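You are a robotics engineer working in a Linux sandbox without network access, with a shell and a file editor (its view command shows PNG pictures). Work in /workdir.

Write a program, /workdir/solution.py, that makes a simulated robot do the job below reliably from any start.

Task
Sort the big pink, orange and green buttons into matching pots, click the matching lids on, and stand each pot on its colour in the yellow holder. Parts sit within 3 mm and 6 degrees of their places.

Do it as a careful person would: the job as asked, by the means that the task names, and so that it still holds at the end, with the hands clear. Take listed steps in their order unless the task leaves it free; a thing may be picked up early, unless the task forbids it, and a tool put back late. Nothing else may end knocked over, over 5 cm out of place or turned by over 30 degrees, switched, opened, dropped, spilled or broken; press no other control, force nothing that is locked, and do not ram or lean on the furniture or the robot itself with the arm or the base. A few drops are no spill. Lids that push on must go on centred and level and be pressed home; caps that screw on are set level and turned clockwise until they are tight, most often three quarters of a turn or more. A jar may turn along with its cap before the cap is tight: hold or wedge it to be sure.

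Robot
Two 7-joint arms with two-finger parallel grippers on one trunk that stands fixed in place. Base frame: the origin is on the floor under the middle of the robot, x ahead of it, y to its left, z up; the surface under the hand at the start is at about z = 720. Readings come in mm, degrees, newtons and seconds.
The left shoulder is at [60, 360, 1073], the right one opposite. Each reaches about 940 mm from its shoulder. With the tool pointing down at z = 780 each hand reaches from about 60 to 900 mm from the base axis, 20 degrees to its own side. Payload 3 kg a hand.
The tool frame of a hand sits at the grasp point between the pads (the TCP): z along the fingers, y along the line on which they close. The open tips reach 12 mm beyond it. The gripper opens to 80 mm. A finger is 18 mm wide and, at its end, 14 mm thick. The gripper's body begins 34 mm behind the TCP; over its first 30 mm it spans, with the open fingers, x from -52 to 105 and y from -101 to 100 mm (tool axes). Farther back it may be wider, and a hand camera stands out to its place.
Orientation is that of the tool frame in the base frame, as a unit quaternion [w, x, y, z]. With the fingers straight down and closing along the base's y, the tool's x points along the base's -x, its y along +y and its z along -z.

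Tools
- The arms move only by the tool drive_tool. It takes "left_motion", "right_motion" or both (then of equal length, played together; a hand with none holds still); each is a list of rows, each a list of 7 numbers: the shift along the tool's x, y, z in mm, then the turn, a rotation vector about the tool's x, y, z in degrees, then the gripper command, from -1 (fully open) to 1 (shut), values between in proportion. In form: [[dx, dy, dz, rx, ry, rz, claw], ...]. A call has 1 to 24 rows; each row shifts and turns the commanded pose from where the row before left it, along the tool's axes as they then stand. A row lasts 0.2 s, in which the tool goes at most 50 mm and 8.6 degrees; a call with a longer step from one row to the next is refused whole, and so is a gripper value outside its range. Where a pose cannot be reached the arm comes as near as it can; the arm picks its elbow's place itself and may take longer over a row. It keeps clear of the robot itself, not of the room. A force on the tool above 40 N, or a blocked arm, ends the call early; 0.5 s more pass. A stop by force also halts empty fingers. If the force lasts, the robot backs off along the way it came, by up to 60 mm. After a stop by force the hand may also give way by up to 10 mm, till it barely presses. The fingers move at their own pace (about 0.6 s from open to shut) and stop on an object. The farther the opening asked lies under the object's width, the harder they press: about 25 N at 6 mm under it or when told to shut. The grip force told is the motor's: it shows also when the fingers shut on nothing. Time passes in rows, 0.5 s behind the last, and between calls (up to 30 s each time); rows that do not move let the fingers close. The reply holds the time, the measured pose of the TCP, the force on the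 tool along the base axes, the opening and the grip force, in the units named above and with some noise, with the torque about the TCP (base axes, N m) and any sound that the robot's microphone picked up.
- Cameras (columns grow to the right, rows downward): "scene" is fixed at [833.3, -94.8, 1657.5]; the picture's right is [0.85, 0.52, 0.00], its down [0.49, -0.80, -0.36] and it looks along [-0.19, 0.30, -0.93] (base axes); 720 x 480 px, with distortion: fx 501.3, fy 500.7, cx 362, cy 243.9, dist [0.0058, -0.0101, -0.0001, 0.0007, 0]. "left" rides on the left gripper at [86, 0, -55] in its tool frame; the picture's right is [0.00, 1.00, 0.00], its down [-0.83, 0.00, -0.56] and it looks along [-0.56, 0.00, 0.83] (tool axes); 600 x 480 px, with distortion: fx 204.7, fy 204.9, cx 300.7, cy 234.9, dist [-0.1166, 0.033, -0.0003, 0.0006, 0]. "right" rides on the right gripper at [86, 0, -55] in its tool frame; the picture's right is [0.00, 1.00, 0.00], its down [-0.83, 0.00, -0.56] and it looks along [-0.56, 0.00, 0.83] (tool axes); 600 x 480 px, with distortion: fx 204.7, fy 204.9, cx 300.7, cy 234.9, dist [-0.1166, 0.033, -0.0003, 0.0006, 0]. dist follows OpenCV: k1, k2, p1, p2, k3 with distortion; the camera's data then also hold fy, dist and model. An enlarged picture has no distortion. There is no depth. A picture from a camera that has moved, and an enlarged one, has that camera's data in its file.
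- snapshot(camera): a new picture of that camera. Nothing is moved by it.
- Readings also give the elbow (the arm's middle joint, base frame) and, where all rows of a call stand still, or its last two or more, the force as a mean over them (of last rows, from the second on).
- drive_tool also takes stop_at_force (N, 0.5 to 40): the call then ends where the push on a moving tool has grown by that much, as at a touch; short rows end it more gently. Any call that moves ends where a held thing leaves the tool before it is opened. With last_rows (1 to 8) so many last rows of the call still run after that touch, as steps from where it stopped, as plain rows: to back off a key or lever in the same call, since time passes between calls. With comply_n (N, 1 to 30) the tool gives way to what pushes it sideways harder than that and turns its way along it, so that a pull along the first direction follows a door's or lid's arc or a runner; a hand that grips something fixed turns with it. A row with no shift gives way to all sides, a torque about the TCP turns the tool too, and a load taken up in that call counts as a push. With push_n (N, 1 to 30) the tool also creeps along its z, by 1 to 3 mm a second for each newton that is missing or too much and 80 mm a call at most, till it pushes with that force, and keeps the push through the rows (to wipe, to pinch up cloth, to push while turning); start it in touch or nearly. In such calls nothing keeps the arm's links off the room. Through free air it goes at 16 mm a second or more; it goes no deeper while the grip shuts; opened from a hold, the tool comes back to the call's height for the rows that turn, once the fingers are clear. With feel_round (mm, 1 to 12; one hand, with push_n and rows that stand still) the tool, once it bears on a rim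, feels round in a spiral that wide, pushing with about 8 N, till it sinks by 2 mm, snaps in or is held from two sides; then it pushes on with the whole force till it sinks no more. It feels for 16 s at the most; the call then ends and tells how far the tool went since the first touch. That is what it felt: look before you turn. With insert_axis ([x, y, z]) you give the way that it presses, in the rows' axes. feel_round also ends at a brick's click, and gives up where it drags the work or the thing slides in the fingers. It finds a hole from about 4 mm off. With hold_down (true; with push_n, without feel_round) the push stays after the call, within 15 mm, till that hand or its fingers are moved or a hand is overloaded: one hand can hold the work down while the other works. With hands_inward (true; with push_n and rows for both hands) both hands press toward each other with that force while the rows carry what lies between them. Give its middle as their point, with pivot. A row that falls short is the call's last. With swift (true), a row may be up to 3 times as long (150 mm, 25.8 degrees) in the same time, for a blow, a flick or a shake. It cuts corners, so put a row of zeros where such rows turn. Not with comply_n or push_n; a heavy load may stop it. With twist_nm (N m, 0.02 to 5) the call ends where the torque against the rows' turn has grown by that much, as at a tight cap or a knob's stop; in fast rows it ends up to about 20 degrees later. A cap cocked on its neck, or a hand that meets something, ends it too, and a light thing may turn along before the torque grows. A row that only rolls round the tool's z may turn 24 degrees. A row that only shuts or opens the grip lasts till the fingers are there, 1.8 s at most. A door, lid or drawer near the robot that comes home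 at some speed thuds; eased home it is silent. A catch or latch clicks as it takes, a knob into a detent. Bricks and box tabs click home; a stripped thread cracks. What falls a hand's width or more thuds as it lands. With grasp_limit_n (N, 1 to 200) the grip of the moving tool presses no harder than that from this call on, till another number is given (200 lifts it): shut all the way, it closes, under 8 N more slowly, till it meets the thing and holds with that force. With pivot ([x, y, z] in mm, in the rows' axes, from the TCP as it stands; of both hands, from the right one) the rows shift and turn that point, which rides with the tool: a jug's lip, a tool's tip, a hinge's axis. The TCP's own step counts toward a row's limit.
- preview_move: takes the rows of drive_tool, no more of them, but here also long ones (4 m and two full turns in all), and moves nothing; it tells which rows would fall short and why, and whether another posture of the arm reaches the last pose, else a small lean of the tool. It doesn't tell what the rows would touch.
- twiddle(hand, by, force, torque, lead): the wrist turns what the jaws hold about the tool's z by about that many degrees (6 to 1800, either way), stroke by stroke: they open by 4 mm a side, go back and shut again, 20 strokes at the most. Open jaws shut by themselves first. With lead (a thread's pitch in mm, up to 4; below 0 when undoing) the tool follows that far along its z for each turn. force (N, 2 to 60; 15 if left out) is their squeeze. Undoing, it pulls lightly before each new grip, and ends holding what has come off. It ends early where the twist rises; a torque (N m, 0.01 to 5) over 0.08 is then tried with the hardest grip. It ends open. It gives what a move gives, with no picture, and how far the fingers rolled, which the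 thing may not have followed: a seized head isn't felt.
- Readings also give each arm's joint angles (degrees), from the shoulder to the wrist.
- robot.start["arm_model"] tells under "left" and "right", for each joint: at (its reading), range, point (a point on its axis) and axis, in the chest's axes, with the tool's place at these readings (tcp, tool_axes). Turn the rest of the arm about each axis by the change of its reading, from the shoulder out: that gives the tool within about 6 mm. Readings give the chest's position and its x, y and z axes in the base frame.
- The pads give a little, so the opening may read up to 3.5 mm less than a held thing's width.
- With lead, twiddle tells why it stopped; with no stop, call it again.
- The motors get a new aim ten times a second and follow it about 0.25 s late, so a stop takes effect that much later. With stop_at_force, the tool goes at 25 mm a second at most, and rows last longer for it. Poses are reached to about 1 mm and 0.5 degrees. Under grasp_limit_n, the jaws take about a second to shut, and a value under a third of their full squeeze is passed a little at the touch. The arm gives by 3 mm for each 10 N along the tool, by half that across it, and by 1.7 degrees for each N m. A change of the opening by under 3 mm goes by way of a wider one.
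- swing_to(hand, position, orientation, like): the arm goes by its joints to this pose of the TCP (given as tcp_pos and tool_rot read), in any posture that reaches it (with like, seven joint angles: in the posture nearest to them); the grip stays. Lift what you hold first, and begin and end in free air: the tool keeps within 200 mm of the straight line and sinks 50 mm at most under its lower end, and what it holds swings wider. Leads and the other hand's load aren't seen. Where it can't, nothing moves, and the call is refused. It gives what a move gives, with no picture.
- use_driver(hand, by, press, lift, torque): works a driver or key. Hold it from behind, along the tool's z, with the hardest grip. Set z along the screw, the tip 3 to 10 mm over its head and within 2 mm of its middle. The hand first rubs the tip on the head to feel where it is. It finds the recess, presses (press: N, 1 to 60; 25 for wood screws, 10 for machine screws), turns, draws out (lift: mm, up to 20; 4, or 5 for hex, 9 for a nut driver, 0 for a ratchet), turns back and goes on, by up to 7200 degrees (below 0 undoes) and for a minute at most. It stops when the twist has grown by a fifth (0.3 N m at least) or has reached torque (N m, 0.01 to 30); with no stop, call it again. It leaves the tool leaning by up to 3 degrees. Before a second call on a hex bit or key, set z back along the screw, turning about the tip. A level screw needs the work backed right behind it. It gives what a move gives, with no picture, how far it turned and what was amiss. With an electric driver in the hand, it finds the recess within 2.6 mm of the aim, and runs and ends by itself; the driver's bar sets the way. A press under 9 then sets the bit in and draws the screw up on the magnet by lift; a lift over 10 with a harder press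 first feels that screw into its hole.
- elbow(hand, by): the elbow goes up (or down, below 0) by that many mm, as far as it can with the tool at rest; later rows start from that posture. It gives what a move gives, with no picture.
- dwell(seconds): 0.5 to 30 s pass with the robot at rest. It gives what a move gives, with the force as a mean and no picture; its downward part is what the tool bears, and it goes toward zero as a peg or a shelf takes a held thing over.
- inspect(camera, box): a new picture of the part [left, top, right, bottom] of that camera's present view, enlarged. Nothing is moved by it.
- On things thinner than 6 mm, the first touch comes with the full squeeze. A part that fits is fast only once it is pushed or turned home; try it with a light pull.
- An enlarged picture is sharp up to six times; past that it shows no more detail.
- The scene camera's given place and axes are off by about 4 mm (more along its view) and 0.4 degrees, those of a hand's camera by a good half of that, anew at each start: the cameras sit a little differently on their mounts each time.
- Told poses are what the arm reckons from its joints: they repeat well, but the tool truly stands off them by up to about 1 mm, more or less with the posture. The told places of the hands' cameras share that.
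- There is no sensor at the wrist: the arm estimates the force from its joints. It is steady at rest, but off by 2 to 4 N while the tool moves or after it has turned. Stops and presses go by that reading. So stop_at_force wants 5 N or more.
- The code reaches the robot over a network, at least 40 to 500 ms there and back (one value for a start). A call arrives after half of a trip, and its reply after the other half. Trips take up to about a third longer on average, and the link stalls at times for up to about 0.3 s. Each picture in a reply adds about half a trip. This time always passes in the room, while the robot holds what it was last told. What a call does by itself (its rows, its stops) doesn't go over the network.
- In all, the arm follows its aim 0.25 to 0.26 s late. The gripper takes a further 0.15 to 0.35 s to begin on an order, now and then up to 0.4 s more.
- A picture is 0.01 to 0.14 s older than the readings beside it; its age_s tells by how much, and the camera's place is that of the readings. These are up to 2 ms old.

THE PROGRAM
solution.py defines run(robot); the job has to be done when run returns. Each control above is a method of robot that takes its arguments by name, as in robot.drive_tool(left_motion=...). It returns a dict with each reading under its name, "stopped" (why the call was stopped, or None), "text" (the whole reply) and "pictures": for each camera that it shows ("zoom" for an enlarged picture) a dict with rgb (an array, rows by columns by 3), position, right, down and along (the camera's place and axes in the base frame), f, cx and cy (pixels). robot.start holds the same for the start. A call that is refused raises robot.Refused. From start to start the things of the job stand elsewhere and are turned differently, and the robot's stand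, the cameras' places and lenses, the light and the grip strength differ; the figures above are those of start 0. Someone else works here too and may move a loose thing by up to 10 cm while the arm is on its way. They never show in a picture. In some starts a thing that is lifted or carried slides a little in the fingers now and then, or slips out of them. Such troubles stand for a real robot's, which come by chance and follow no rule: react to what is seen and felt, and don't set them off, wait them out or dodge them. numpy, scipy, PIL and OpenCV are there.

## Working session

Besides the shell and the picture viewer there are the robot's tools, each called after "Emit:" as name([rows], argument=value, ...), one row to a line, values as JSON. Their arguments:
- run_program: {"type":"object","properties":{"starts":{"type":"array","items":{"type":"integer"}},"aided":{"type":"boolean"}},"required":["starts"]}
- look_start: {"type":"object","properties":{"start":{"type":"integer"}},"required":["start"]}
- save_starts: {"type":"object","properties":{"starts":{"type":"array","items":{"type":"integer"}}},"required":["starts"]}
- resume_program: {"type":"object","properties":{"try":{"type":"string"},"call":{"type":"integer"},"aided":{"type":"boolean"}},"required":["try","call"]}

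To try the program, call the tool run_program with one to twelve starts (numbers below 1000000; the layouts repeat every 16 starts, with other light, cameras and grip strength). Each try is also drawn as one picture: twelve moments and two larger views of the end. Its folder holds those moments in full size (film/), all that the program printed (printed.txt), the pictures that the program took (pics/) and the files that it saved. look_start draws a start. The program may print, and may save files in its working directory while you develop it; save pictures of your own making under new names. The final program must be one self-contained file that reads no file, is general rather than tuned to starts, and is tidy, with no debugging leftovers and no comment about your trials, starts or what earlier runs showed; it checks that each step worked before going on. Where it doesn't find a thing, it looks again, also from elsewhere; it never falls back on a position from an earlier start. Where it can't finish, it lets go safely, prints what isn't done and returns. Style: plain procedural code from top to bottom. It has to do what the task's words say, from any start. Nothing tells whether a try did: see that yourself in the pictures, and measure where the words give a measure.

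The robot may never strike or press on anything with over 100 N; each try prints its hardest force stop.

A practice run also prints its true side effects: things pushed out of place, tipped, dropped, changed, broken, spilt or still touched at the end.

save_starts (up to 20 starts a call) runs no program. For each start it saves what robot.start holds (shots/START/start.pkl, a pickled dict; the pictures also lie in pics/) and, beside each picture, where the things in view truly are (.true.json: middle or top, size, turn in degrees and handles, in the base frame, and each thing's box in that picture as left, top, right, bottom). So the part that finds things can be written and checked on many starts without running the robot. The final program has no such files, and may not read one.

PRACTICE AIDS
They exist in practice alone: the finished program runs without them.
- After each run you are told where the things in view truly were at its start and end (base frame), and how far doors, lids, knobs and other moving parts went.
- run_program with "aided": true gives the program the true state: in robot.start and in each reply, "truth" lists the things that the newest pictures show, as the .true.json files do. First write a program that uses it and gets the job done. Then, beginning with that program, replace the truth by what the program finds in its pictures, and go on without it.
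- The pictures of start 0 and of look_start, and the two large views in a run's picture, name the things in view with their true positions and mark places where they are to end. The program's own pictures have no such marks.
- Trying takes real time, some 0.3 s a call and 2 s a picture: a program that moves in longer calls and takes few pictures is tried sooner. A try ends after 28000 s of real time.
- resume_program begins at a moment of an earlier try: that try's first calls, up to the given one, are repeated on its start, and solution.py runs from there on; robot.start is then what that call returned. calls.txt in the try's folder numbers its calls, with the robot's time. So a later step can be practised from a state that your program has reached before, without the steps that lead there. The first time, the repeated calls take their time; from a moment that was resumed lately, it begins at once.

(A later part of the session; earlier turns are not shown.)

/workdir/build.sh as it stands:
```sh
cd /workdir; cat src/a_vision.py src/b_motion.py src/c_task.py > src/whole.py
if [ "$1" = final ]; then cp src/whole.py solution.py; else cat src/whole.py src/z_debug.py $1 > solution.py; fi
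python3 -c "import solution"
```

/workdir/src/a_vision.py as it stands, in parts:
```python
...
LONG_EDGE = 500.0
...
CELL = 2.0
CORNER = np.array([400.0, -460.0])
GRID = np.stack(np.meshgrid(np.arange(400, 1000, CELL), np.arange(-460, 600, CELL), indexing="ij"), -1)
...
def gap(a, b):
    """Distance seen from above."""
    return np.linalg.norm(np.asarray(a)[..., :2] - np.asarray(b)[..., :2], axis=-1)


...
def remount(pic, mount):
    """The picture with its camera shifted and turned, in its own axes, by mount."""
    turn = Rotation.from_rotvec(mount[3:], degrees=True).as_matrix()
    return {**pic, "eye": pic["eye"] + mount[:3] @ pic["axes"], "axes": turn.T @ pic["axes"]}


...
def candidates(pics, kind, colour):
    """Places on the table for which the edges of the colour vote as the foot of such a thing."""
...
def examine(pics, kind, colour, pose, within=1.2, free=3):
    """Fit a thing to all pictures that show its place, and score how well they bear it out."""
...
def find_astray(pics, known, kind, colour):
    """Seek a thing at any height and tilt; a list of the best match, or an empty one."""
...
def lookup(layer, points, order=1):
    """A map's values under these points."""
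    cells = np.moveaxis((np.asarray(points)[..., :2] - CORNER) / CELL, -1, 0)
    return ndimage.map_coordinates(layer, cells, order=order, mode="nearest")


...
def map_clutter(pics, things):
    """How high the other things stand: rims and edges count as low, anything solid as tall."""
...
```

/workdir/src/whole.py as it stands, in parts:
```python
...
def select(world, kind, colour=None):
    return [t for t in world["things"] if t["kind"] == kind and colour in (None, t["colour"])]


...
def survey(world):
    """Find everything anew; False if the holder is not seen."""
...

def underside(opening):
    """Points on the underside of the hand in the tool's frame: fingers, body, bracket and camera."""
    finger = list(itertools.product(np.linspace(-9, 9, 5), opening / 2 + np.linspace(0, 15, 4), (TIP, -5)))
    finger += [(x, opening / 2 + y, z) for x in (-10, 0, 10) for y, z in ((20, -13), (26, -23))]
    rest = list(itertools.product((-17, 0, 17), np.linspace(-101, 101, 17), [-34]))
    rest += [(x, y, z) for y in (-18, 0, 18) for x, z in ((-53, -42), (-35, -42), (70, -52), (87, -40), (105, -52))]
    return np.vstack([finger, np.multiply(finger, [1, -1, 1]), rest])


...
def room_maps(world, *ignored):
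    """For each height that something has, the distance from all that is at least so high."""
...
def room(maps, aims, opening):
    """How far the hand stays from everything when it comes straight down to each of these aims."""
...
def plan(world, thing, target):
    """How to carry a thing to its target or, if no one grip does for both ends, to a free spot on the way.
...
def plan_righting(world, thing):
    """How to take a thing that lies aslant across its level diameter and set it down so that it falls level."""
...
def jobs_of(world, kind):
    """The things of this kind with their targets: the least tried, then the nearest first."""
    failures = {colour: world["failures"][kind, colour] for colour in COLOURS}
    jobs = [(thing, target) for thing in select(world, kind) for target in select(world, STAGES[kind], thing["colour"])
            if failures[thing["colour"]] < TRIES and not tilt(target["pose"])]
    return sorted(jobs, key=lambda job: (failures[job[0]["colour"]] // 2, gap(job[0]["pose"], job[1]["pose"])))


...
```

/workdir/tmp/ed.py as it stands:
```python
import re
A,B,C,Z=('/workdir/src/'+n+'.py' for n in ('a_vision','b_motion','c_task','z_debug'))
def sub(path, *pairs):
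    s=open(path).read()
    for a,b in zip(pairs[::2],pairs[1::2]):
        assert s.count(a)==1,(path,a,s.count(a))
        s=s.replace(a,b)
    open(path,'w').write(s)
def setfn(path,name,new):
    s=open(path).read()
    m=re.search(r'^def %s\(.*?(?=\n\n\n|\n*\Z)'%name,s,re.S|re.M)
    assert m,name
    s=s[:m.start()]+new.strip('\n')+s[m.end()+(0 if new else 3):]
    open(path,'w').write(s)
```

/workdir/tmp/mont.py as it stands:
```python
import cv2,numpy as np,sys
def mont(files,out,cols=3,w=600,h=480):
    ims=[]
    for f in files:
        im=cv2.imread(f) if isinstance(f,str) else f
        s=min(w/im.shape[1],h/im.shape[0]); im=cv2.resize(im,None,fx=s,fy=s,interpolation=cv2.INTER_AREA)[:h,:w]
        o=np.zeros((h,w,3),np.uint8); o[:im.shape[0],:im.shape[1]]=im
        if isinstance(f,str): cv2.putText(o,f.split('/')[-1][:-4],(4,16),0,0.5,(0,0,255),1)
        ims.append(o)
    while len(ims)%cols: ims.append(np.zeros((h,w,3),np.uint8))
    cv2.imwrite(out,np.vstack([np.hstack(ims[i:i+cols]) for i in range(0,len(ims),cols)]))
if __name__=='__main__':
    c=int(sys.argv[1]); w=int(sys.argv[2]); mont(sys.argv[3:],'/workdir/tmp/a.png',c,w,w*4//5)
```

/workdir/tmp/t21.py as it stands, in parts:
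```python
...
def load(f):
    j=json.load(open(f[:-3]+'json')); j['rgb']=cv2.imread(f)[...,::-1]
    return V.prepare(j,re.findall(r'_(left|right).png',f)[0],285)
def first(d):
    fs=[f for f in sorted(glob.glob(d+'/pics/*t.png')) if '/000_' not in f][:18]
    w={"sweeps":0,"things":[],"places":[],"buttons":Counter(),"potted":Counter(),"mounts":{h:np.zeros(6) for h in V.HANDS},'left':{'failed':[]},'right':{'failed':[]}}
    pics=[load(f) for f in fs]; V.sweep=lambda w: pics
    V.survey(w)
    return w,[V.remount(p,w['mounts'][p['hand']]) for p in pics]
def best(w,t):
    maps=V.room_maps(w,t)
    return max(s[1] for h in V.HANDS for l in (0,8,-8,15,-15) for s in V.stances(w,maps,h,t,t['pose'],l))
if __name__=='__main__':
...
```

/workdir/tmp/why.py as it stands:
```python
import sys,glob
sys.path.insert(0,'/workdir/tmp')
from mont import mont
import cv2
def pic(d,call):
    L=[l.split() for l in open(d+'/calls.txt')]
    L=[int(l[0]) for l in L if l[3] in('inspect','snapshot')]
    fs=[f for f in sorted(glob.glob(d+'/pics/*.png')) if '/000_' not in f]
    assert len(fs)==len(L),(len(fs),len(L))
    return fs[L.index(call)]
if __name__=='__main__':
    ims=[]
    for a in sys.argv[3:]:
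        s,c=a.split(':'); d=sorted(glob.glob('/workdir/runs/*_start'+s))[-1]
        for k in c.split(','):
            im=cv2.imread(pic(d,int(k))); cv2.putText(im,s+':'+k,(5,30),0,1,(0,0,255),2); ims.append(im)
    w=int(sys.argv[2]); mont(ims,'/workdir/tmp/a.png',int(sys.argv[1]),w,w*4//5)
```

View /workdir/tmp/a.png

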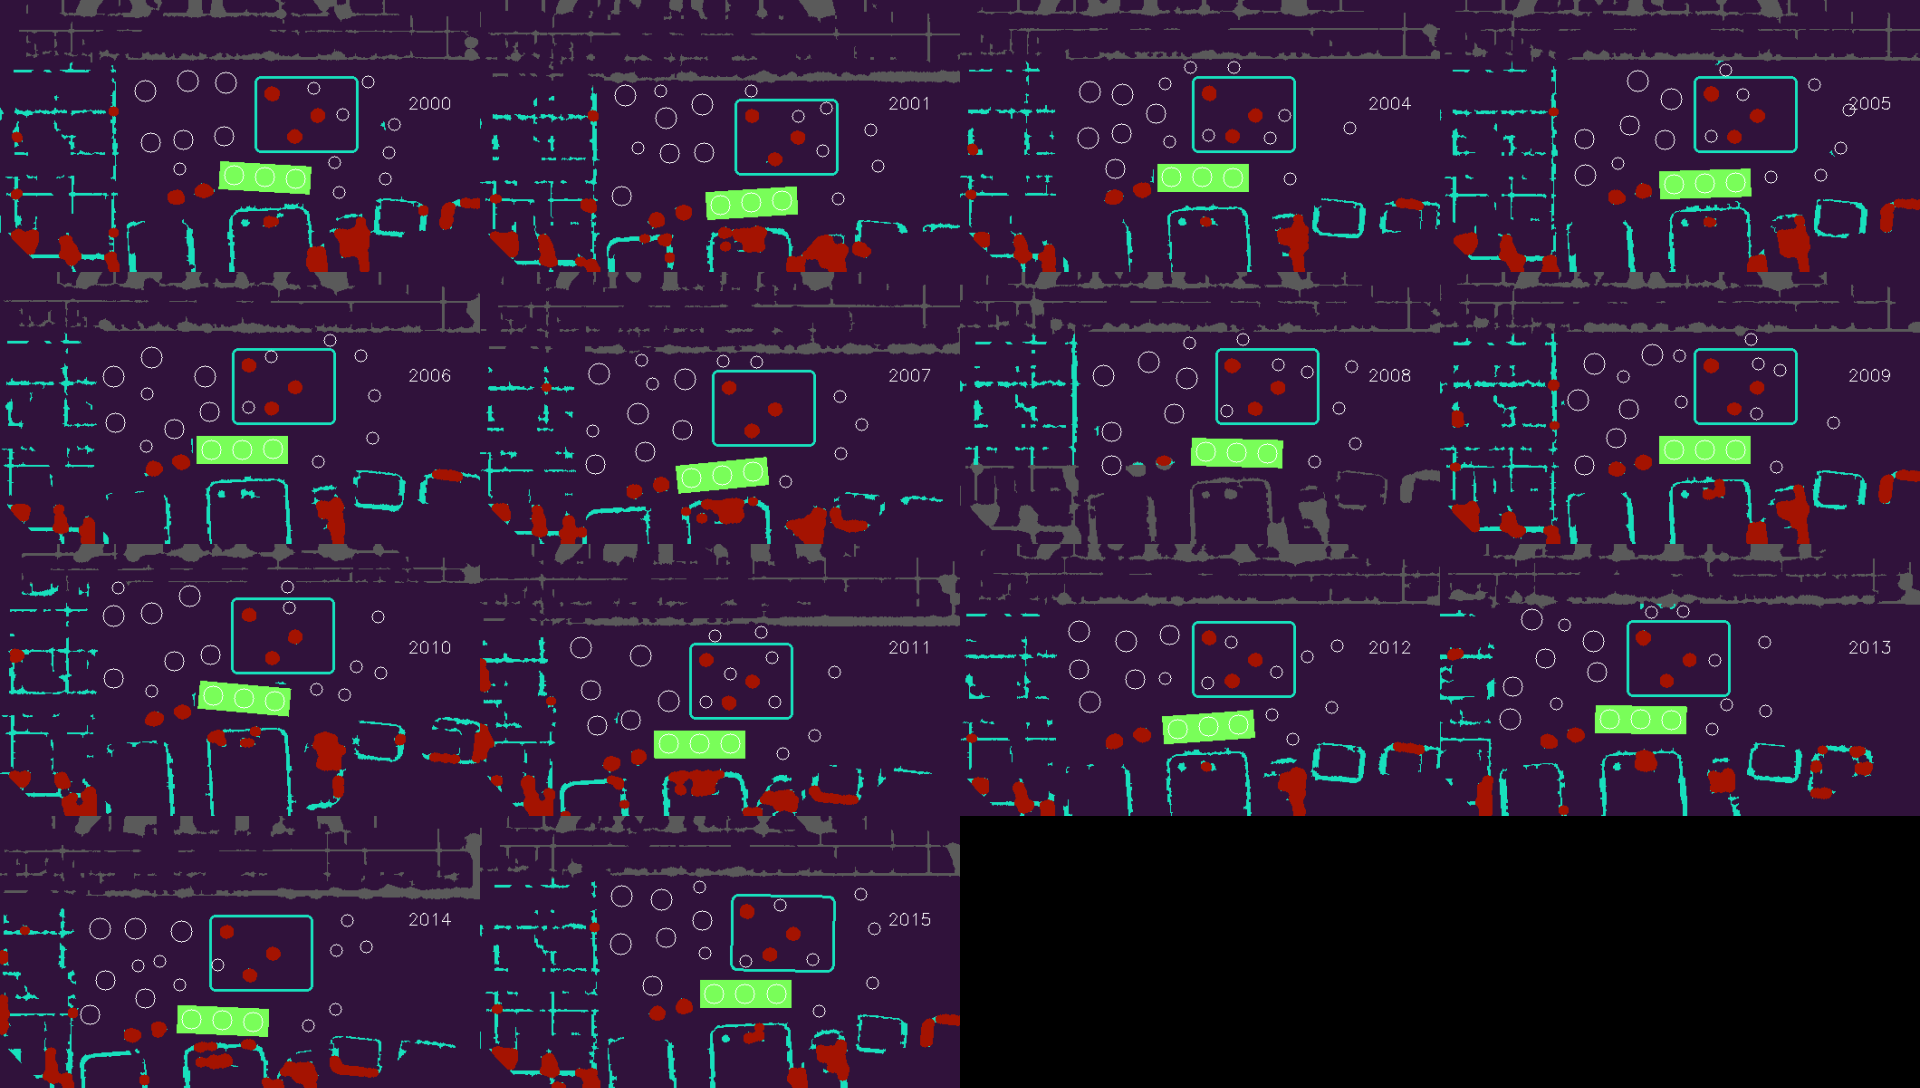

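```bash
cd /workdir && python - <<'EOF'
import sys; sys.path.insert(0,'tmp')
from ed import *
setfn(A,'off_table','''
def off_table(taken, things):
    """The cells by and beyond the table's near edge: a long straight mark between the robot and all the things."""
    lines = cv2.HoughLines(taken, 1, np.radians(0.5), int(LONG_EDGE / CELL))
    off = np.zeros(taken.shape, bool)
    for distance, angle in [] if lines is None else lines[:, 0]:
        behind = (GRID - CORNER) @ [np.sin(angle), np.cos(angle)] - distance * CELL
        if lookup(behind, [thing["pose"] for thing in things]).min() > 0:
            off |= behind < 10
    return off
''')
EOF
sh build.sh final; sed -i 's/for l in (0,8,-8,15,-15)/for l in V.LEANS/' tmp/t21.py; ls -d runs/01[56]_start* | xargs -P 2 -n 8 python tmp/t21.py | sort; python - <<'EOF'
import glob,sys
sys.path.insert(0,'tmp')
from mont import mont
import cv2
mont([cv2.imread(f) for f in sorted(glob.glob('tmp/cm20*.png'))],'tmp/a.png',4,420,238)
EOF
```

```text
2000 18 
2001 18 b[639 306] -3.6->-3.6
2002 18 
2003 18 b[495 184] 1.6->1.6
2004 18 b[699  89] 5.0->5.0
2005 18 b[700 139] 5.1->5.1; b[555 171] 2.5->6.0
2006 18 b[699  88] 5.1->5.1; b[586 139] 3.7->3.7
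2007 18 
2008 18 b[707 130] -3.5->-3.5
2009 18 b[549 226] -0.5->14.1; b[713 239] 3.7->3.7
2010 18 
2011 18 b[748  39] 2.8->2.8
2012 18 b[707  86] 1.0->1.0
2013 18 b[549  77] 2.0->12.4; b[551   7] -2.7->10.4
2014 18 
2015 18 b[720 128] -3.3->-3.3
```

View /workdir/tmp/a.png

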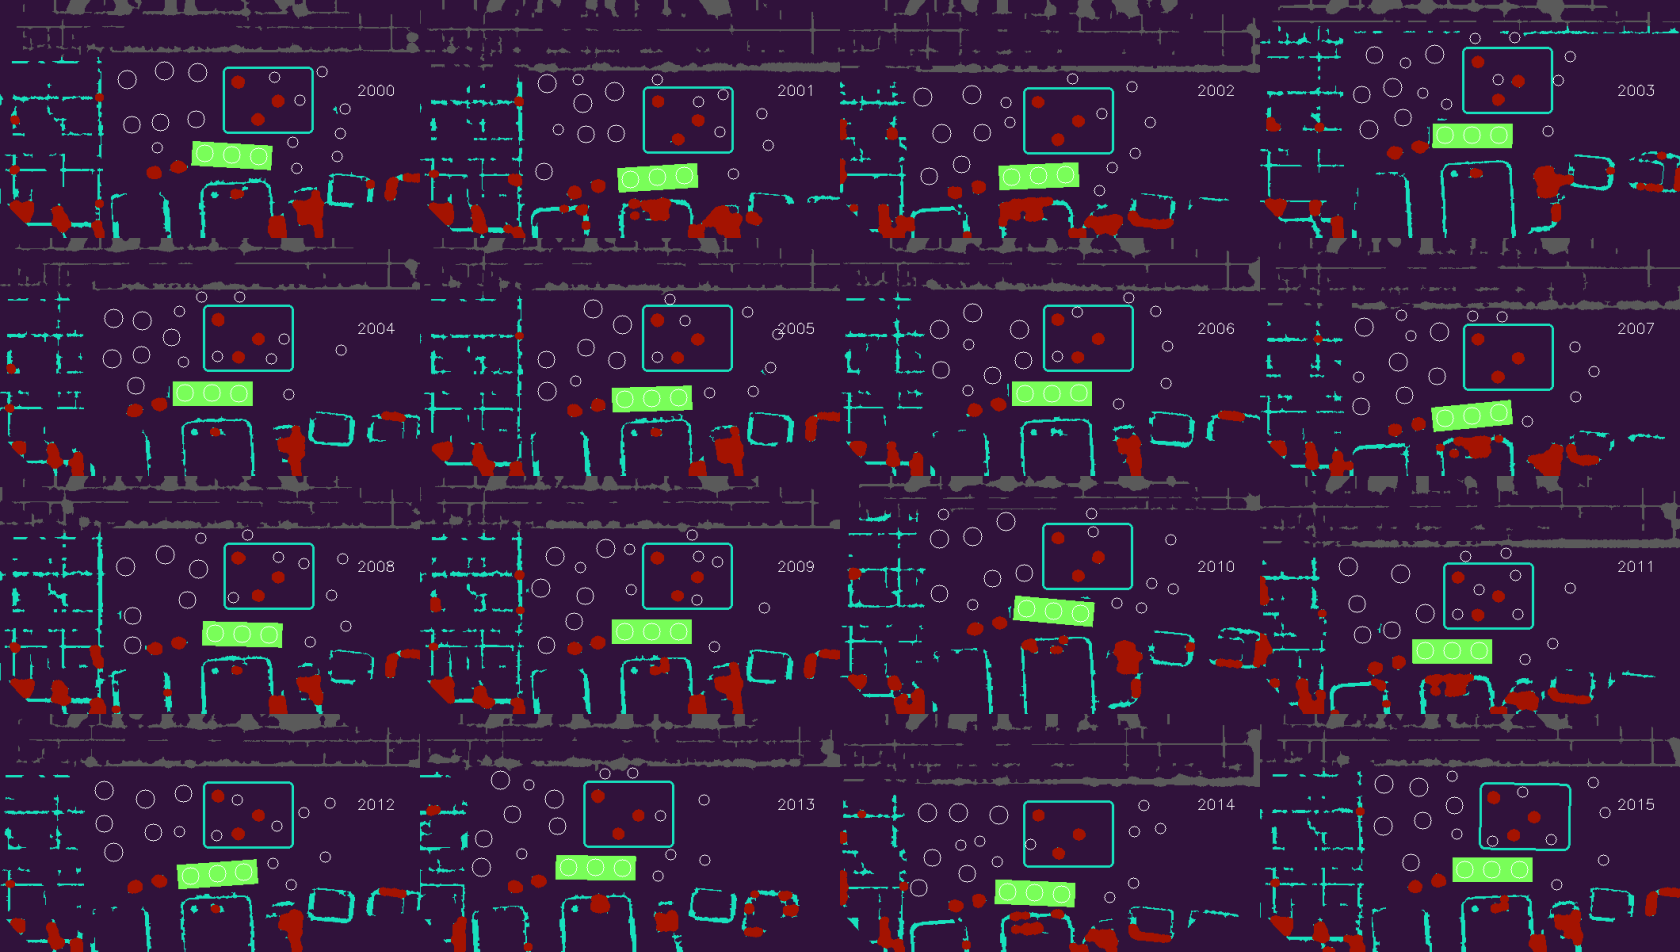

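```bash
cd /workdir && cat > tmp/t22.py <<'EOF'
import sys
sys.path[:0]=['/workdir/tmp','/workdir/src']
from t21 import *
orig=V.off_table
for d in sys.argv[1:]:
    w=pickle.load(open('tmp/w%s.pkl'%d[-4:],'rb'))
    fs=[f for f in sorted(glob.glob(d+'/pics/*t.png')) if '/000_' not in f]
    out=[]
    for k in (0,1,2):
        pics=[V.remount(p,w['mounts'][p['hand']]) for p in map(load,fs[18*k:18*k+18])]
        keep={}
        def spy(taken,things): keep['t']=taken.copy(); return orig(taken,things)
        V.off_table=spy; tray=V.map_clutter(pics,w['things'])[1]
        x0=V.GRID[tray<0][:,0].min()
        L=cv2.HoughLinesWithAccumulator(keep['t'],1,np.radians(.5),100).reshape(-1,3)
        L=L[np.abs(np.degrees(L[:,1])-90)<30]
        x=400+(L[:,0]*2-(160+460)*np.cos(L[:,1]))/np.sin(L[:,1])-x0
        f=lambda a,b: int(2*L[(x>a)&(x<b),2].max(initial=0))
        out.append('edge %d nearrim %d mid %d'%(f(-50,-25),f(-15,15),f(15,190)))
    print(d[-4:],' | '.join(out),flush=True)
EOF
ls -d runs/01[56]_start* | xargs -P 2 -n 8 python tmp/t22.py | sort
```

```text
2000 edge 746 nearrim 418 mid 394 | edge 800 nearrim 432 mid 352 | edge 774 nearrim 290 mid 402
2001 edge 802 nearrim 354 mid 362 | edge 900 nearrim 348 mid 320 | edge 796 nearrim 310 mid 378
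2002 edge 874 nearrim 400 mid 402 | edge 948 nearrim 300 mid 346 | edge 868 nearrim 298 mid 396
2003 edge 486 nearrim 352 mid 374 | edge 620 nearrim 314 mid 370 | edge 690 nearrim 396 mid 376
2004 edge 808 nearrim 322 mid 332 | edge 702 nearrim 284 mid 322 | edge 840 nearrim 332 mid 324
2005 edge 786 nearrim 358 mid 364 | edge 722 nearrim 350 mid 296 | edge 788 nearrim 310 mid 342
2006 edge 798 nearrim 342 mid 420 | edge 790 nearrim 364 mid 424 | edge 800 nearrim 322 mid 432
2007 edge 806 nearrim 360 mid 368 | edge 926 nearrim 298 mid 326 | edge 838 nearrim 314 mid 360
2008 edge 744 nearrim 344 mid 376 | edge 712 nearrim 318 mid 440 | edge 784 nearrim 302 mid 424
2009 edge 790 nearrim 386 mid 356 | edge 782 nearrim 378 mid 348 | edge 784 nearrim 376 mid 370
2010 edge 662 nearrim 334 mid 360 | edge 744 nearrim 368 mid 318 | edge 570 nearrim 344 mid 358
2011 edge 872 nearrim 452 mid 382 | edge 938 nearrim 308 mid 352 | edge 876 nearrim 424 mid 392
2012 edge 834 nearrim 332 mid 338 | edge 784 nearrim 342 mid 354 | edge 826 nearrim 302 mid 320
2013 edge 890 nearrim 312 mid 334 | edge 694 nearrim 322 mid 346 | edge 862 nearrim 318 mid 352
2014 edge 874 nearrim 372 mid 342 | edge 956 nearrim 346 mid 308 | edge 874 nearrim 484 mid 372
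2015 edge 796 nearrim 426 mid 332 | edge 706 nearrim 390 mid 332 | edge 782 nearrim 326 mid 340
```

```bash
cd /workdir && for a in "016_start2015 121 131" "016_start2015 159 176" "015_start2006 155 168" "016_start2014 196 207"; do set -- $a; echo $1; sed -n "$2,$3p" runs/$1/calls.txt | awk '{printf "%s:%s%s ",$1,$2,substr($4,1,1)}'; echo; done; cat > tmp/t23.py <<'EOF'
import sys
sys.path[:0]=['/workdir/tmp','/workdir/src']
from t21 import *
for a in sys.argv[1:]:
    s,k=a.split(':'); k=int(k); d=[d for d in sorted(glob.glob('runs/*_start'+s)) if not glob.glob(d+'/log.txt')][-1]
    try: w=pickle.load(open('tmp/w%s.pkl'%s,'rb'))
    except Exception: w=first(d)[0]
    fs=[f for f in sorted(glob.glob(d+'/pics/*t.png')) if '/000_' not in f]
    before=w['things']
    pics=[V.remount(p,w['mounts'][p['hand']]) for p in map(load,fs[18*k:18*k+18])]; V.sweep=lambda w:pics
    V.survey(w); pickle.dump(w,open('tmp/w%s_%d.pkl'%(s,k),'wb'))
    print(a,'new places:',[(t['colour'],t['kind'],t['pose'].round().tolist()) for t in w['things'] if min(V.gap(t['pose'],b['pose']) for b in before if b['colour']==t['colour'])>4])
EOF
python tmp/t23.py 2015:1 2015:2 2006:1 2006:2 2014:1
```

```text
016_start2015
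121:208.6i 122:210.4d 123:214.0d 124:215.3d 125:217.0d 126:223.1d 127:224.4d 128:225.9d 129:230.2d 130:234.7d 131:234.8s 
016_start2015
159:281.8i 160:283.1d 161:284.2d 162:287.7d 163:289.0d 164:290.7d 165:294.9d 166:296.0d 167:299.5d 168:301.1d 169:305.3d 170:309.1d 171:310.4d 172:311.9d 173:313.4d 174:317.5d 175:323.0d 176:323.2s 
015_start2006
155:239.9i 156:241.8d 157:242.7d 158:243.7d 159:247.2d 160:248.2d 161:249.8d 162:254.8d 163:256.1d 164:257.3d 165:258.7d 166:262.8d 167:267.6d 168:267.6s 
016_start2014
196:368.0i 197:369.4d 198:370.6d 199:374.4d 200:375.8d 201:377.6d 202:382.2d 203:383.6d 204:385.2d 205:388.4d 206:392.3d 207:392.6s 
2015:1 new places: []
2015:2 new places: []
2006:1 new places: [('orange', 'button', [650.0, -113.0, 720.0, 0.0, 0.0])]
2006:2 new places: [('orange', 'button', [675.0, -165.0, 720.0, 0.0, 0.0])]
2014:1 new places: []
```

```bash
cd /workdir && python - <<'EOF'
import pickle,numpy as np
for f in ('2015','2015_1','2015_2','2014','2014_1'):
    w=pickle.load(open('tmp/w%s.pkl'%f,'rb'))
    print(f,[(t['colour'][0],t['kind'][0],*t['pose'][:3].round().astype(int).tolist()) for t in w['things'] if t['kind'] in('button','pot')])
EOF
python tmp/why.py 4 400 2015:118,121,159,204,212,218 2014:183,196,235,238,242,268
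```

```text
2015 [('p', 'p', 631, 31, 720), ('o', 'p', 776, -79, 720), ('g', 'p', 670, -50, 720), ('g', 'b', 597, 203, 724), ('p', 'b', 703, 37, 720), ('o', 'b', 720, 128, 724), ('o', 'b', 718, 275, 724), ('g', 'b', 557, 25, 720), ('p', 'b', 650, 412, 720), ('g', 'b', 769, 407, 720), ('o', 'b', 831, 290, 720), ('p', 'b', 574, 381, 720)]
2015_1 [('p', 'p', 631, 31, 720), ('g', 'p', 670, -50, 720), ('o', 'p', 776, -79, 720), ('o', 'b', 831, 290, 720), ('g', 'b', 769, 407, 720), ('p', 'b', 650, 412, 720)]
2015_2 [('o', 'p', 776, -79, 720), ('p', 'p', 631, 31, 720), ('g', 'p', 670, -50, 720), ('o', 'b', 831, 290, 720), ('g', 'b', 769, 407, 720), ('p', 'b', 650, 412, 720)]
2014 [('p', 'p', 838, -262, 720), ('o', 'p', 762, -226, 720), ('g', 'p', 803, -140, 720), ('p', 'b', 772, -64, 720), ('p', 'b', 863, 220, 720), ('o', 'b', 631, 306, 720), ('o', 'b', 732, -156, 720), ('g', 'b', 689, 349, 720), ('p', 'b', 826, 280, 720), ('g', 'b', 697, 282, 720), ('o', 'b', 728, 21, 724), ('g', 'b', 720, -108, 720)]
2014_1 [('p', 'p', 838, -263, 720), ('o', 'p', 763, -227, 720), ('g', 'p', 803, -139, 720), ('o', 'b', 631, 306, 720)]Traceback (most recent call last):
  File "/workdir/tmp/why.py", line 16, in <module>
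    im=cv2.imread(pic(d,int(k))); cv2.putText(im,s+':'+k,(5,30),0,1,(0,0,255),2); ims.append(im)
                  ~~~^^^^^^^^^^
  File "/workdir/tmp/why.py", line 10, in pic
    return fs[L.index(call)]
              ~~~~~~~^^^^^^
ValueError: 159 is not in list
```

View /workdir/tmp/a.png

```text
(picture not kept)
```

```bash
cd /workdir && sed -i "s|d=sorted(glob.glob('/workdir/runs/\*_start'+s))\[-1\]|d=[d for d in sorted(glob.glob('/workdir/runs/*_start'+s)) if not glob.glob(d+'/log.txt')][-1]|" tmp/why.py && cat > tmp/t24.py <<'EOF'
import sys
sys.path[:0]=['/workdir/tmp','/workdir/src']
from t21 import *
for a in sys.argv[1:]:
    s,k,c=a.split(':'); k=int(k); d=[d for d in sorted(glob.glob('runs/*_start'+s)) if not glob.glob(d+'/log.txt')][-1]
    w=pickle.load(open('tmp/w%s_%d.pkl'%(s,k),'rb'))
    fs=[f for f in sorted(glob.glob(d+'/pics/*t.png')) if '/000_' not in f]
    pics=[V.remount(p,w['mounts'][p['hand']]) for p in map(load,fs[18*k:18*k+18])]
    print(a,V.find_astray(pics,w['things'],'button',c))
    for p in V.candidates(pics,'button',c):
        t=V.examine(pics,'button',c,p); print('   ',p,t['pose'],round(t['score'],2))
EOF
python tmp/t24.py 2015:1:orange 2015:2:orange 2014:1:pink; python tmp/why.py 4 400 2015:118,121,159,204,212,218 2014:183,196,235,238,242,268
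```

```text
2015:1:orange [{'kind': 'button', 'colour': 'orange', 'pose': array([722.6, -29.9, 733.9,  29.3,  85.1]), 'score': np.float64(0.9190476190476191)}]
    [576. -52. 720.   0.   0.] [573.8 -52.1 721.    0.    0. ] 0.26
    [594. -56. 720.   0.   0.] [596.8 -56.9 721.3   0.    0. ] 0.25
    [714. -30. 720.   0.   0.] [724.3 -30.6 730.8   0.    0. ] 0.39
    [738. -36. 720.   0.   0.] [728.8 -32.  730.6   0.    0. ] 0.35
    [774. -82. 720.   0.   0.] [773.9 -80.5 724.6   0.    0. ] 0.39
    [794. 124. 720.   0.   0.] [793.7 126.8 727.1   0.    0. ] 0.36
    [796. 194. 720.   0.   0.] [802.  194.4 736.9   0.    0. ] 0.27
    [830. 290. 720.   0.   0.] [830.9 290.  720.    0.    0. ] 0.97
2015:2:orange [{'kind': 'button', 'colour': 'orange', 'pose': array([720.8, -32. , 733.6,  27.5,  85.7]), 'score': np.float64(0.9791666666666666)}]
    [576. -54. 720.   0.   0.] [572.8 -53.7 721.    0.    0. ] 0.26
    [594. -58. 720.   0.   0.] [596.7 -59.6 722.3   0.    0. ] 0.28
    [714. -30. 720.   0.   0.] [720.5 -31.5 729.3   0.    0. ] 0.38
    [774. -80. 720.   0.   0.] [773.7 -81.7 723.8   0.    0. ] 0.37
    [794. 188. 720.   0.   0.] [797.1 183.8 717.4   0.    0. ] 0.21
    [796. 124. 720.   0.   0.] [792.1 125.8 727.3   0.    0. ] 0.33
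    [830. 290. 720.   0.   0.] [830.6 290.1 720.    0.    0. ] 1.0
2014:1:pink []
    [ 644. -246.  720.    0.    0.] [ 642.9 -249.3  721.4    0.     0. ] 0.23
    [ 652. -228.  720.    0.    0.] [ 653.  -225.6  720.4    0.     0. ] 0.24
    [ 834. -284.  720.    0.    0.] [ 834.1 -288.8  717.3    0.     0. ] 0.28
    [ 834. -256.  720.    0.    0.] [ 832.7 -256.9  720.4    0.     0. ] 0.27
    [ 850. -252.  720.    0.    0.] [ 845.5 -253.2  728.5    0.     0. ] 0.25
    [854. 100. 720.   0.   0.] [854.7  99.1 725.7   0.    0. ] 0.4
```

View /workdir/tmp/a.png

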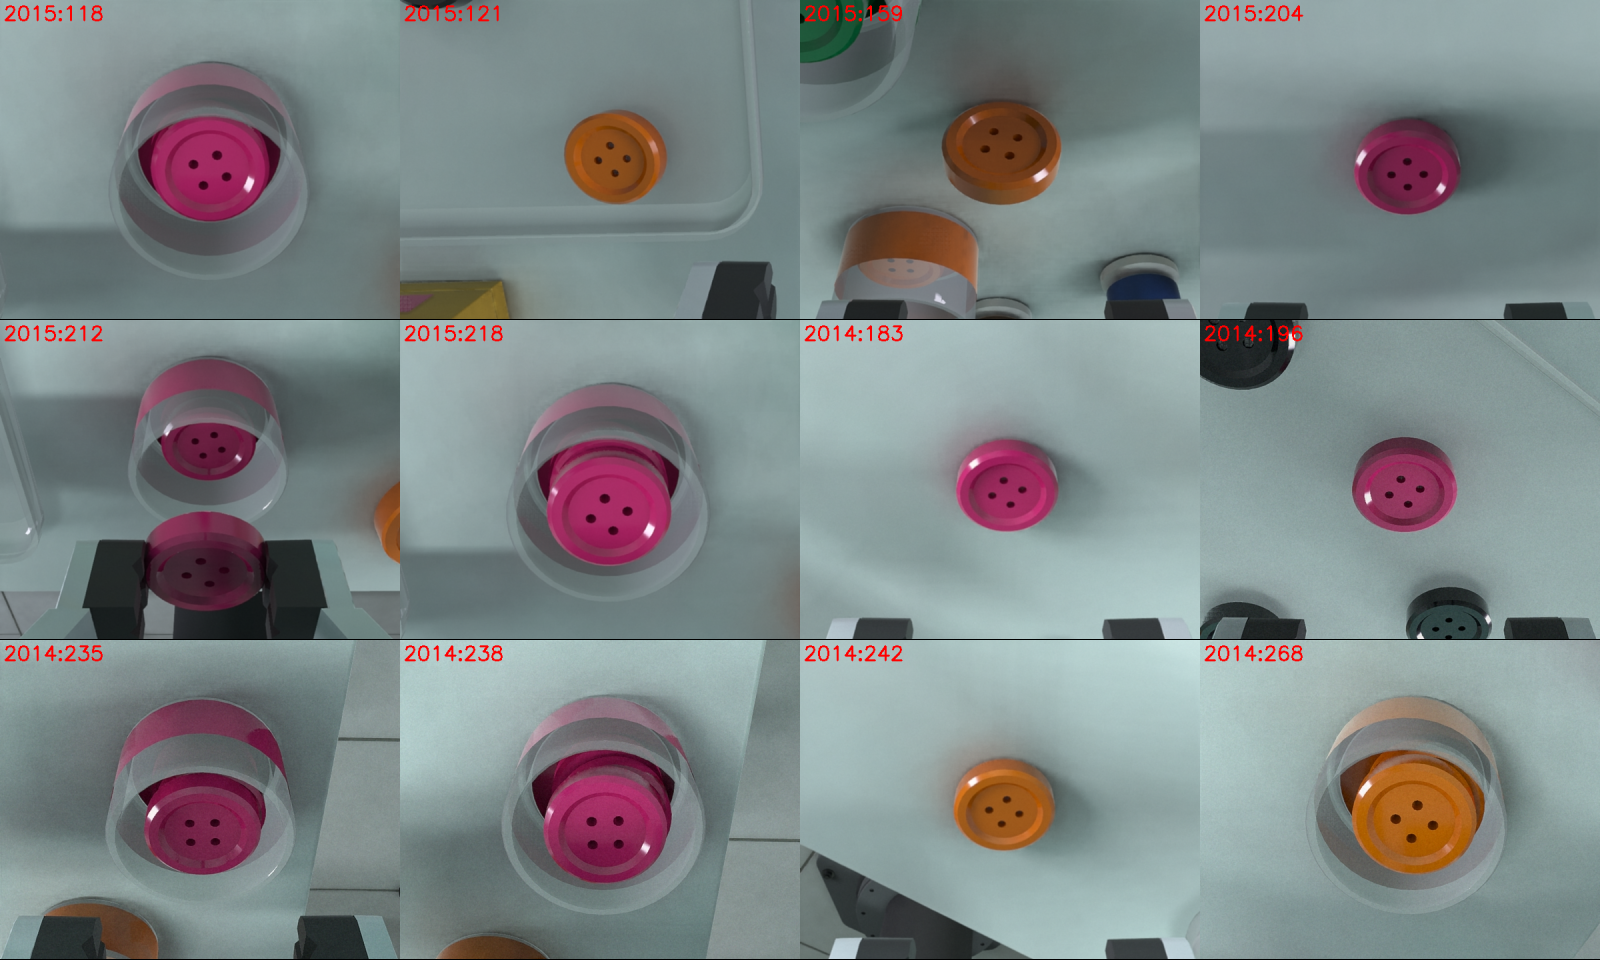

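```bash
cd /workdir && cat > solution.py <<'EOF'
def run(robot):
    print(robot.start["text"])
    for c in ("left", "right", "scene"):
        r = robot.snapshot(camera=c)
        print(c, [(t["centre"], t["tilt"]) for t in r.get("truth", []) if "coat" in t["name"] and 2 < t["tilt"] < 178])
EOF
python - <<'EOF'
import sys,pickle,numpy as np
sys.path[:0]=['/workdir/tmp','/workdir/src']
import whole as V
np.set_printoptions(precision=1,suppress=True,linewidth=250)
w=pickle.load(open('tmp/w2015_1.pkl','rb'))
t={'kind': 'button', 'colour': 'orange', 'pose': np.array([722.6, -29.9, 733.9,  29.3,  85.1])}
w['things'].append(t)
print(V.plan_righting(w,t))
EOF
```

```text
None
```

Emit:
resume_program(try="016_start2015", call=167, aided=true)

```text
start 2015: the program ran to its end; ended at 301 s after 3 calls; force stops 0; side effects: bp tub is still touched; bp orange button2 is still touched; picture: runs/018_start2015/film.png
truly, at the start (base frame, mm): pot holder middle [792.0, 125.0, 730.0], turned -90.0 degrees; coat button middle [720.0, 127.0, 728.0], turned 166.0 degrees; coat button middle [573.0, 380.0, 724.0], turned -155.0 degrees; coat button middle [597.0, 202.0, 728.0], turned -40.0 degrees; coat button middle [768.0, 406.0, 724.0], turned 139.0 degrees; coat button middle [830.0, 289.0, 724.0], turned -124.0 degrees; coat button middle [702.0, 36.0, 724.0], turned -84.0 degrees; coat button middle [649.0, 411.0, 724.0], turned -135.0 degrees; coat button middle [717.0, 274.0, 728.0], turned 47.0 degrees; coat button middle [556.0, 25.0, 724.0], turned 154.0 degrees; button pot middle [630.0, 30.0, 735.0], turned -138.0 degrees; button pot middle [775.0, -80.0, 735.0], turned 72.0 degrees; button pot middle [669.0, -50.0, 735.0], turned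 -65.0 degrees; pot lid middle [577.0, -148.0, 725.0], turned 45.0 degrees; pot lid middle [584.0, -60.0, 725.0], turned -23.0 degrees; pot lid middle [683.0, -149.0, 725.0], turned 121.0 degrees
truly, at the end (base frame, mm): pot holder middle [792.0, 125.0, 730.0], turned -90.0 degrees; coat button middle [772.0, -82.0, 728.0], turned 156.0 degrees; coat button middle [632.0, 30.0, 735.0], turned -157.0 degrees; coat button middle [672.0, -54.0, 735.0], turned -40.0 degrees; coat button middle [768.0, 406.0, 724.0], turned 139.0 degrees; coat button middle [830.0, 289.0, 724.0], turned -124.0 degrees; coat button middle [630.0, 31.0, 728.0], turned -80.0 degrees; coat button middle [649.0, 411.0, 724.0], turned -135.0 degrees; coat button middle [706.0, 40.0, 741.0], turned -41.0 degrees; coat button middle [670.0, -51.0, 728.0], turned 155.0 degrees; button pot middle [630.0, 30.0, 735.0], turned -138.0 degrees; button pot middle [775.0, -80.0, 735.0], turned 72.0 degrees; button pot middle [669.0, -51.0, 735.0], turned -65.0 degrees; pot lid middle [577.0, -148.0, 725.0], turned 45.0 degrees; pot lid middle [584.0, -60.0, 725.0], turned -23.0 degrees; pot lid middle [683.0, -149.0, 725.0], turned 121.0 degrees
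time: 299.5
left_tcp_pos: [708.5, 45.4, 743.2]
left_tool_rot: [-0.331, -0.523, 0.749, -0.236]
left_ft_force: [0.8, -0.2, 1.6]
left_ft_torque: [0.03, -0.01, -0.08]
left_gripper_width: 26.8
left_finger_force: 23.8
left_joint angles: [3.9, 65.4, 18.2, 72.9, 38.2, 56.3, 57.0]
left_elbow: [377.2, 312.9, 1133.0]
right_tcp_pos: [600.3, -519.5, 919.6]
right_tool_rot: [0.002, 0.989, -0.149, -0.001]
right_ft_force: [-1.2, 5.2, 3.0]
right_ft_torque: [-0.46, -0.03, 0.17]
right_gripper_width: 37.5
right_finger_force: 0.0
right_joint angles: [-44.4, 16.4, 28.5, 123.6, -11.8, 42.6, -171.1]
right_elbow: [201.1, -442.9, 1355.9]
left joints allow a turn about the tool's z of: [300.0, -70.0]
chest position: [0.0, -0.1, 1073.1]
chest axes: [[1.0, 0.0, 0.0001], [0.0, 1.0, 0.0001], [-0.0001, -0.0001, 1.0]]
stopped in row 14 (left hand): the force on the tool changed by as much as was asked; the commanded pose now lies on the row's line, as far along as the tool got
left [([706.0, 40.0, 741.0], 150)]
right [([706.0, 40.0, 741.0], 149)]
scene [([706.0, 40.0, 741.0], 149)]
```

```bash
cd /workdir && sh build.sh final; ls runs | tail -2; ls runs/018*/pics
```

```text
017_start2015
018_start2015
201_left.json
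201_left.png
202_right.json
202_right.png
203_scene.json
203_scene.png
```

```bash
cd /workdir && python tmp/mont.py 2 700 runs/018_start2015/pics/201_left.png runs/018_start2015/pics/203_scene.png
```

```text
(no output)
```

View /workdir/tmp/a.png

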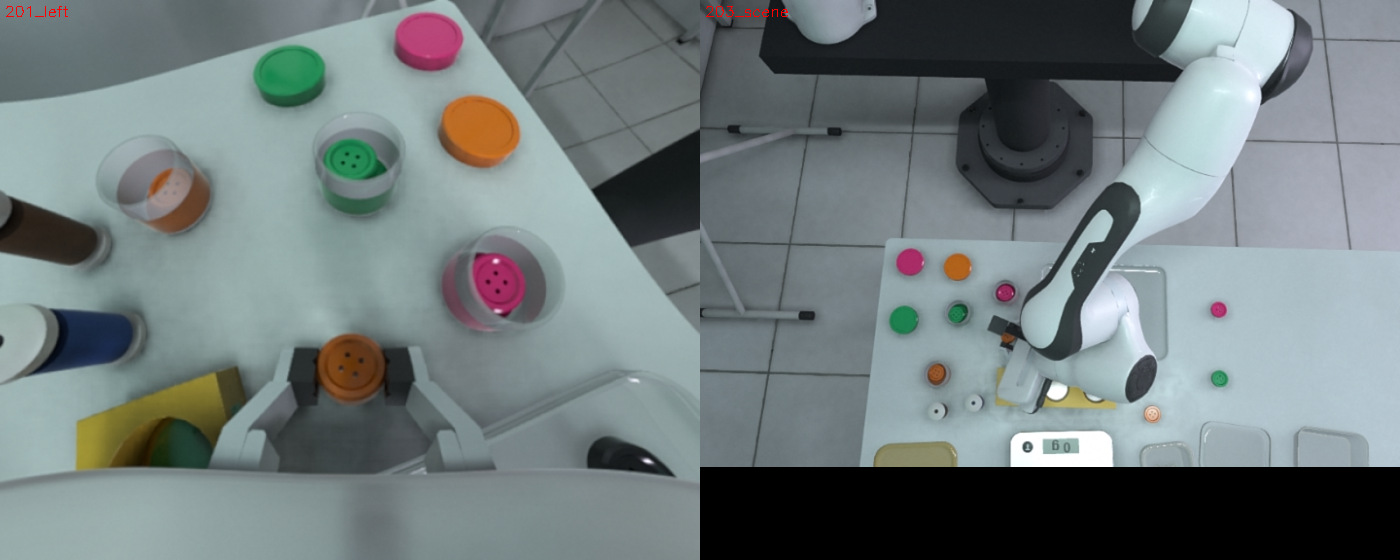

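```bash
cd /workdir && python - <<'EOF'
import sys; sys.path.insert(0,'tmp')
from ed import *
import glob
f=[p for p in (A,B,C) if 'def underside' in open(p).read()][0]
sub(f,'''    rest = list(itertools.product((-17, 0, 17), np.linspace(-101, 101, 17), [-34]))
    rest += [(x, y, z) for y in (-18, 0, 18) for x, z in ((-53, -42), (-35, -42), (70, -52), (87, -40), (105, -52))]
''','''    rest = list(itertools.product((-17, 0, 17), np.linspace(-101, 101, 27), [-34]))
    profile = ((-53, -49), (-53, -42), (-44, -42), (-35, -42), (70, -52), (79, -46), (87, -40), (96, -46), (105, -52))
    rest += [(x, y, z) for y in np.linspace(-18, 18, 6) for x, z in profile]
''')
EOF
sh build.sh final; awk 'length>120' solution.py; cat > tmp/t25.py <<'EOF'
import sys,time
sys.path[:0]=['/workdir/tmp','/workdir/src']
from t21 import *
d='runs/016_start2015'
w=pickle.load(open('tmp/w2015.pkl','rb')); w['buttons']=Counter(orange=2)
fs=[f for f in sorted(glob.glob(d+'/pics/*t.png')) if '/000_' not in f]
pics=[V.remount(p,w['mounts'][p['hand']]) for p in map(load,fs[18:36])]; V.sweep=lambda w:pics
V.survey(w); t=w['things'][-1]; print(t)
print('old',O.plan_righting(w,t)); print('new',V.plan_righting(w,t))
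n=0;T=[0,0]
for f in sorted(glob.glob('runs/017*/world*.pkl')):
    w=pickle.load(open(f,'rb'))
    kind=next(k for k in V.STAGES if V.select(w,k)); t,tg=V.jobs_of(w,kind)[0]
    t0=time.time(); a=O.plan(w,t,tg); t1=time.time(); b=V.plan(w,t,tg); T[0]+=t1-t0; T[1]+=time.time()-t1; n+=1
    if (a is None)!=(b is None) or a and abs(a['merit']-b['merit'])>0.5: print(f,a,b)
print(n,T)
EOF
python tmp/t25.py
```

```text
{'kind': 'button', 'colour': 'orange', 'pose': array([722.6, -29.9, 733.9,  29.3,  85.1]), 'score': np.float64(0.9190476190476191)}
old {'merit': np.float64(-2.3624534080454183), 'hand': 'left', 'take': array([ 726.2,  -31.2,  740. , -198.4,    0. ]), 'put': array([ 570. ,   10. ,  736.6, -136.5,  -48. ]), 'direct': False}
new {'merit': np.float64(-2.3624534080454183), 'hand': 'left', 'take': array([ 726.2,  -31.2,  740. , -198.4,    0. ]), 'put': array([ 570. ,   10. ,  736.6, -136.5,  -48. ]), 'direct': False}
93 [32.34795689582825, 32.60540175437927]
```

```bash
cd /workdir && python - <<'EOF'
import sys,pickle,numpy as np
sys.path[:0]=['/workdir/tmp','/workdir/src']
import whole as V, final_v1 as O
w=pickle.load(open('tmp/w2015_1.pkl','rb'))
aims=np.array([[708,46,736.6,-110.4,-48]])
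m=V.room_maps(w)
print('room at the aim that touched the tray: old',O.room(m,aims,37),'new',V.room(m,aims,37))
EOF
sh build.sh final; cmp solution.py src/whole.py && grep -c "development" solution.py; python -m pyflakes solution.py 2>&1 | head -3; cp solution.py tmp/final_v2.py
```

```text
room at the aim that touched the tray: old [-18.28901291] new [-19.32571983]
0
python3.13: No module named pyflakes
```

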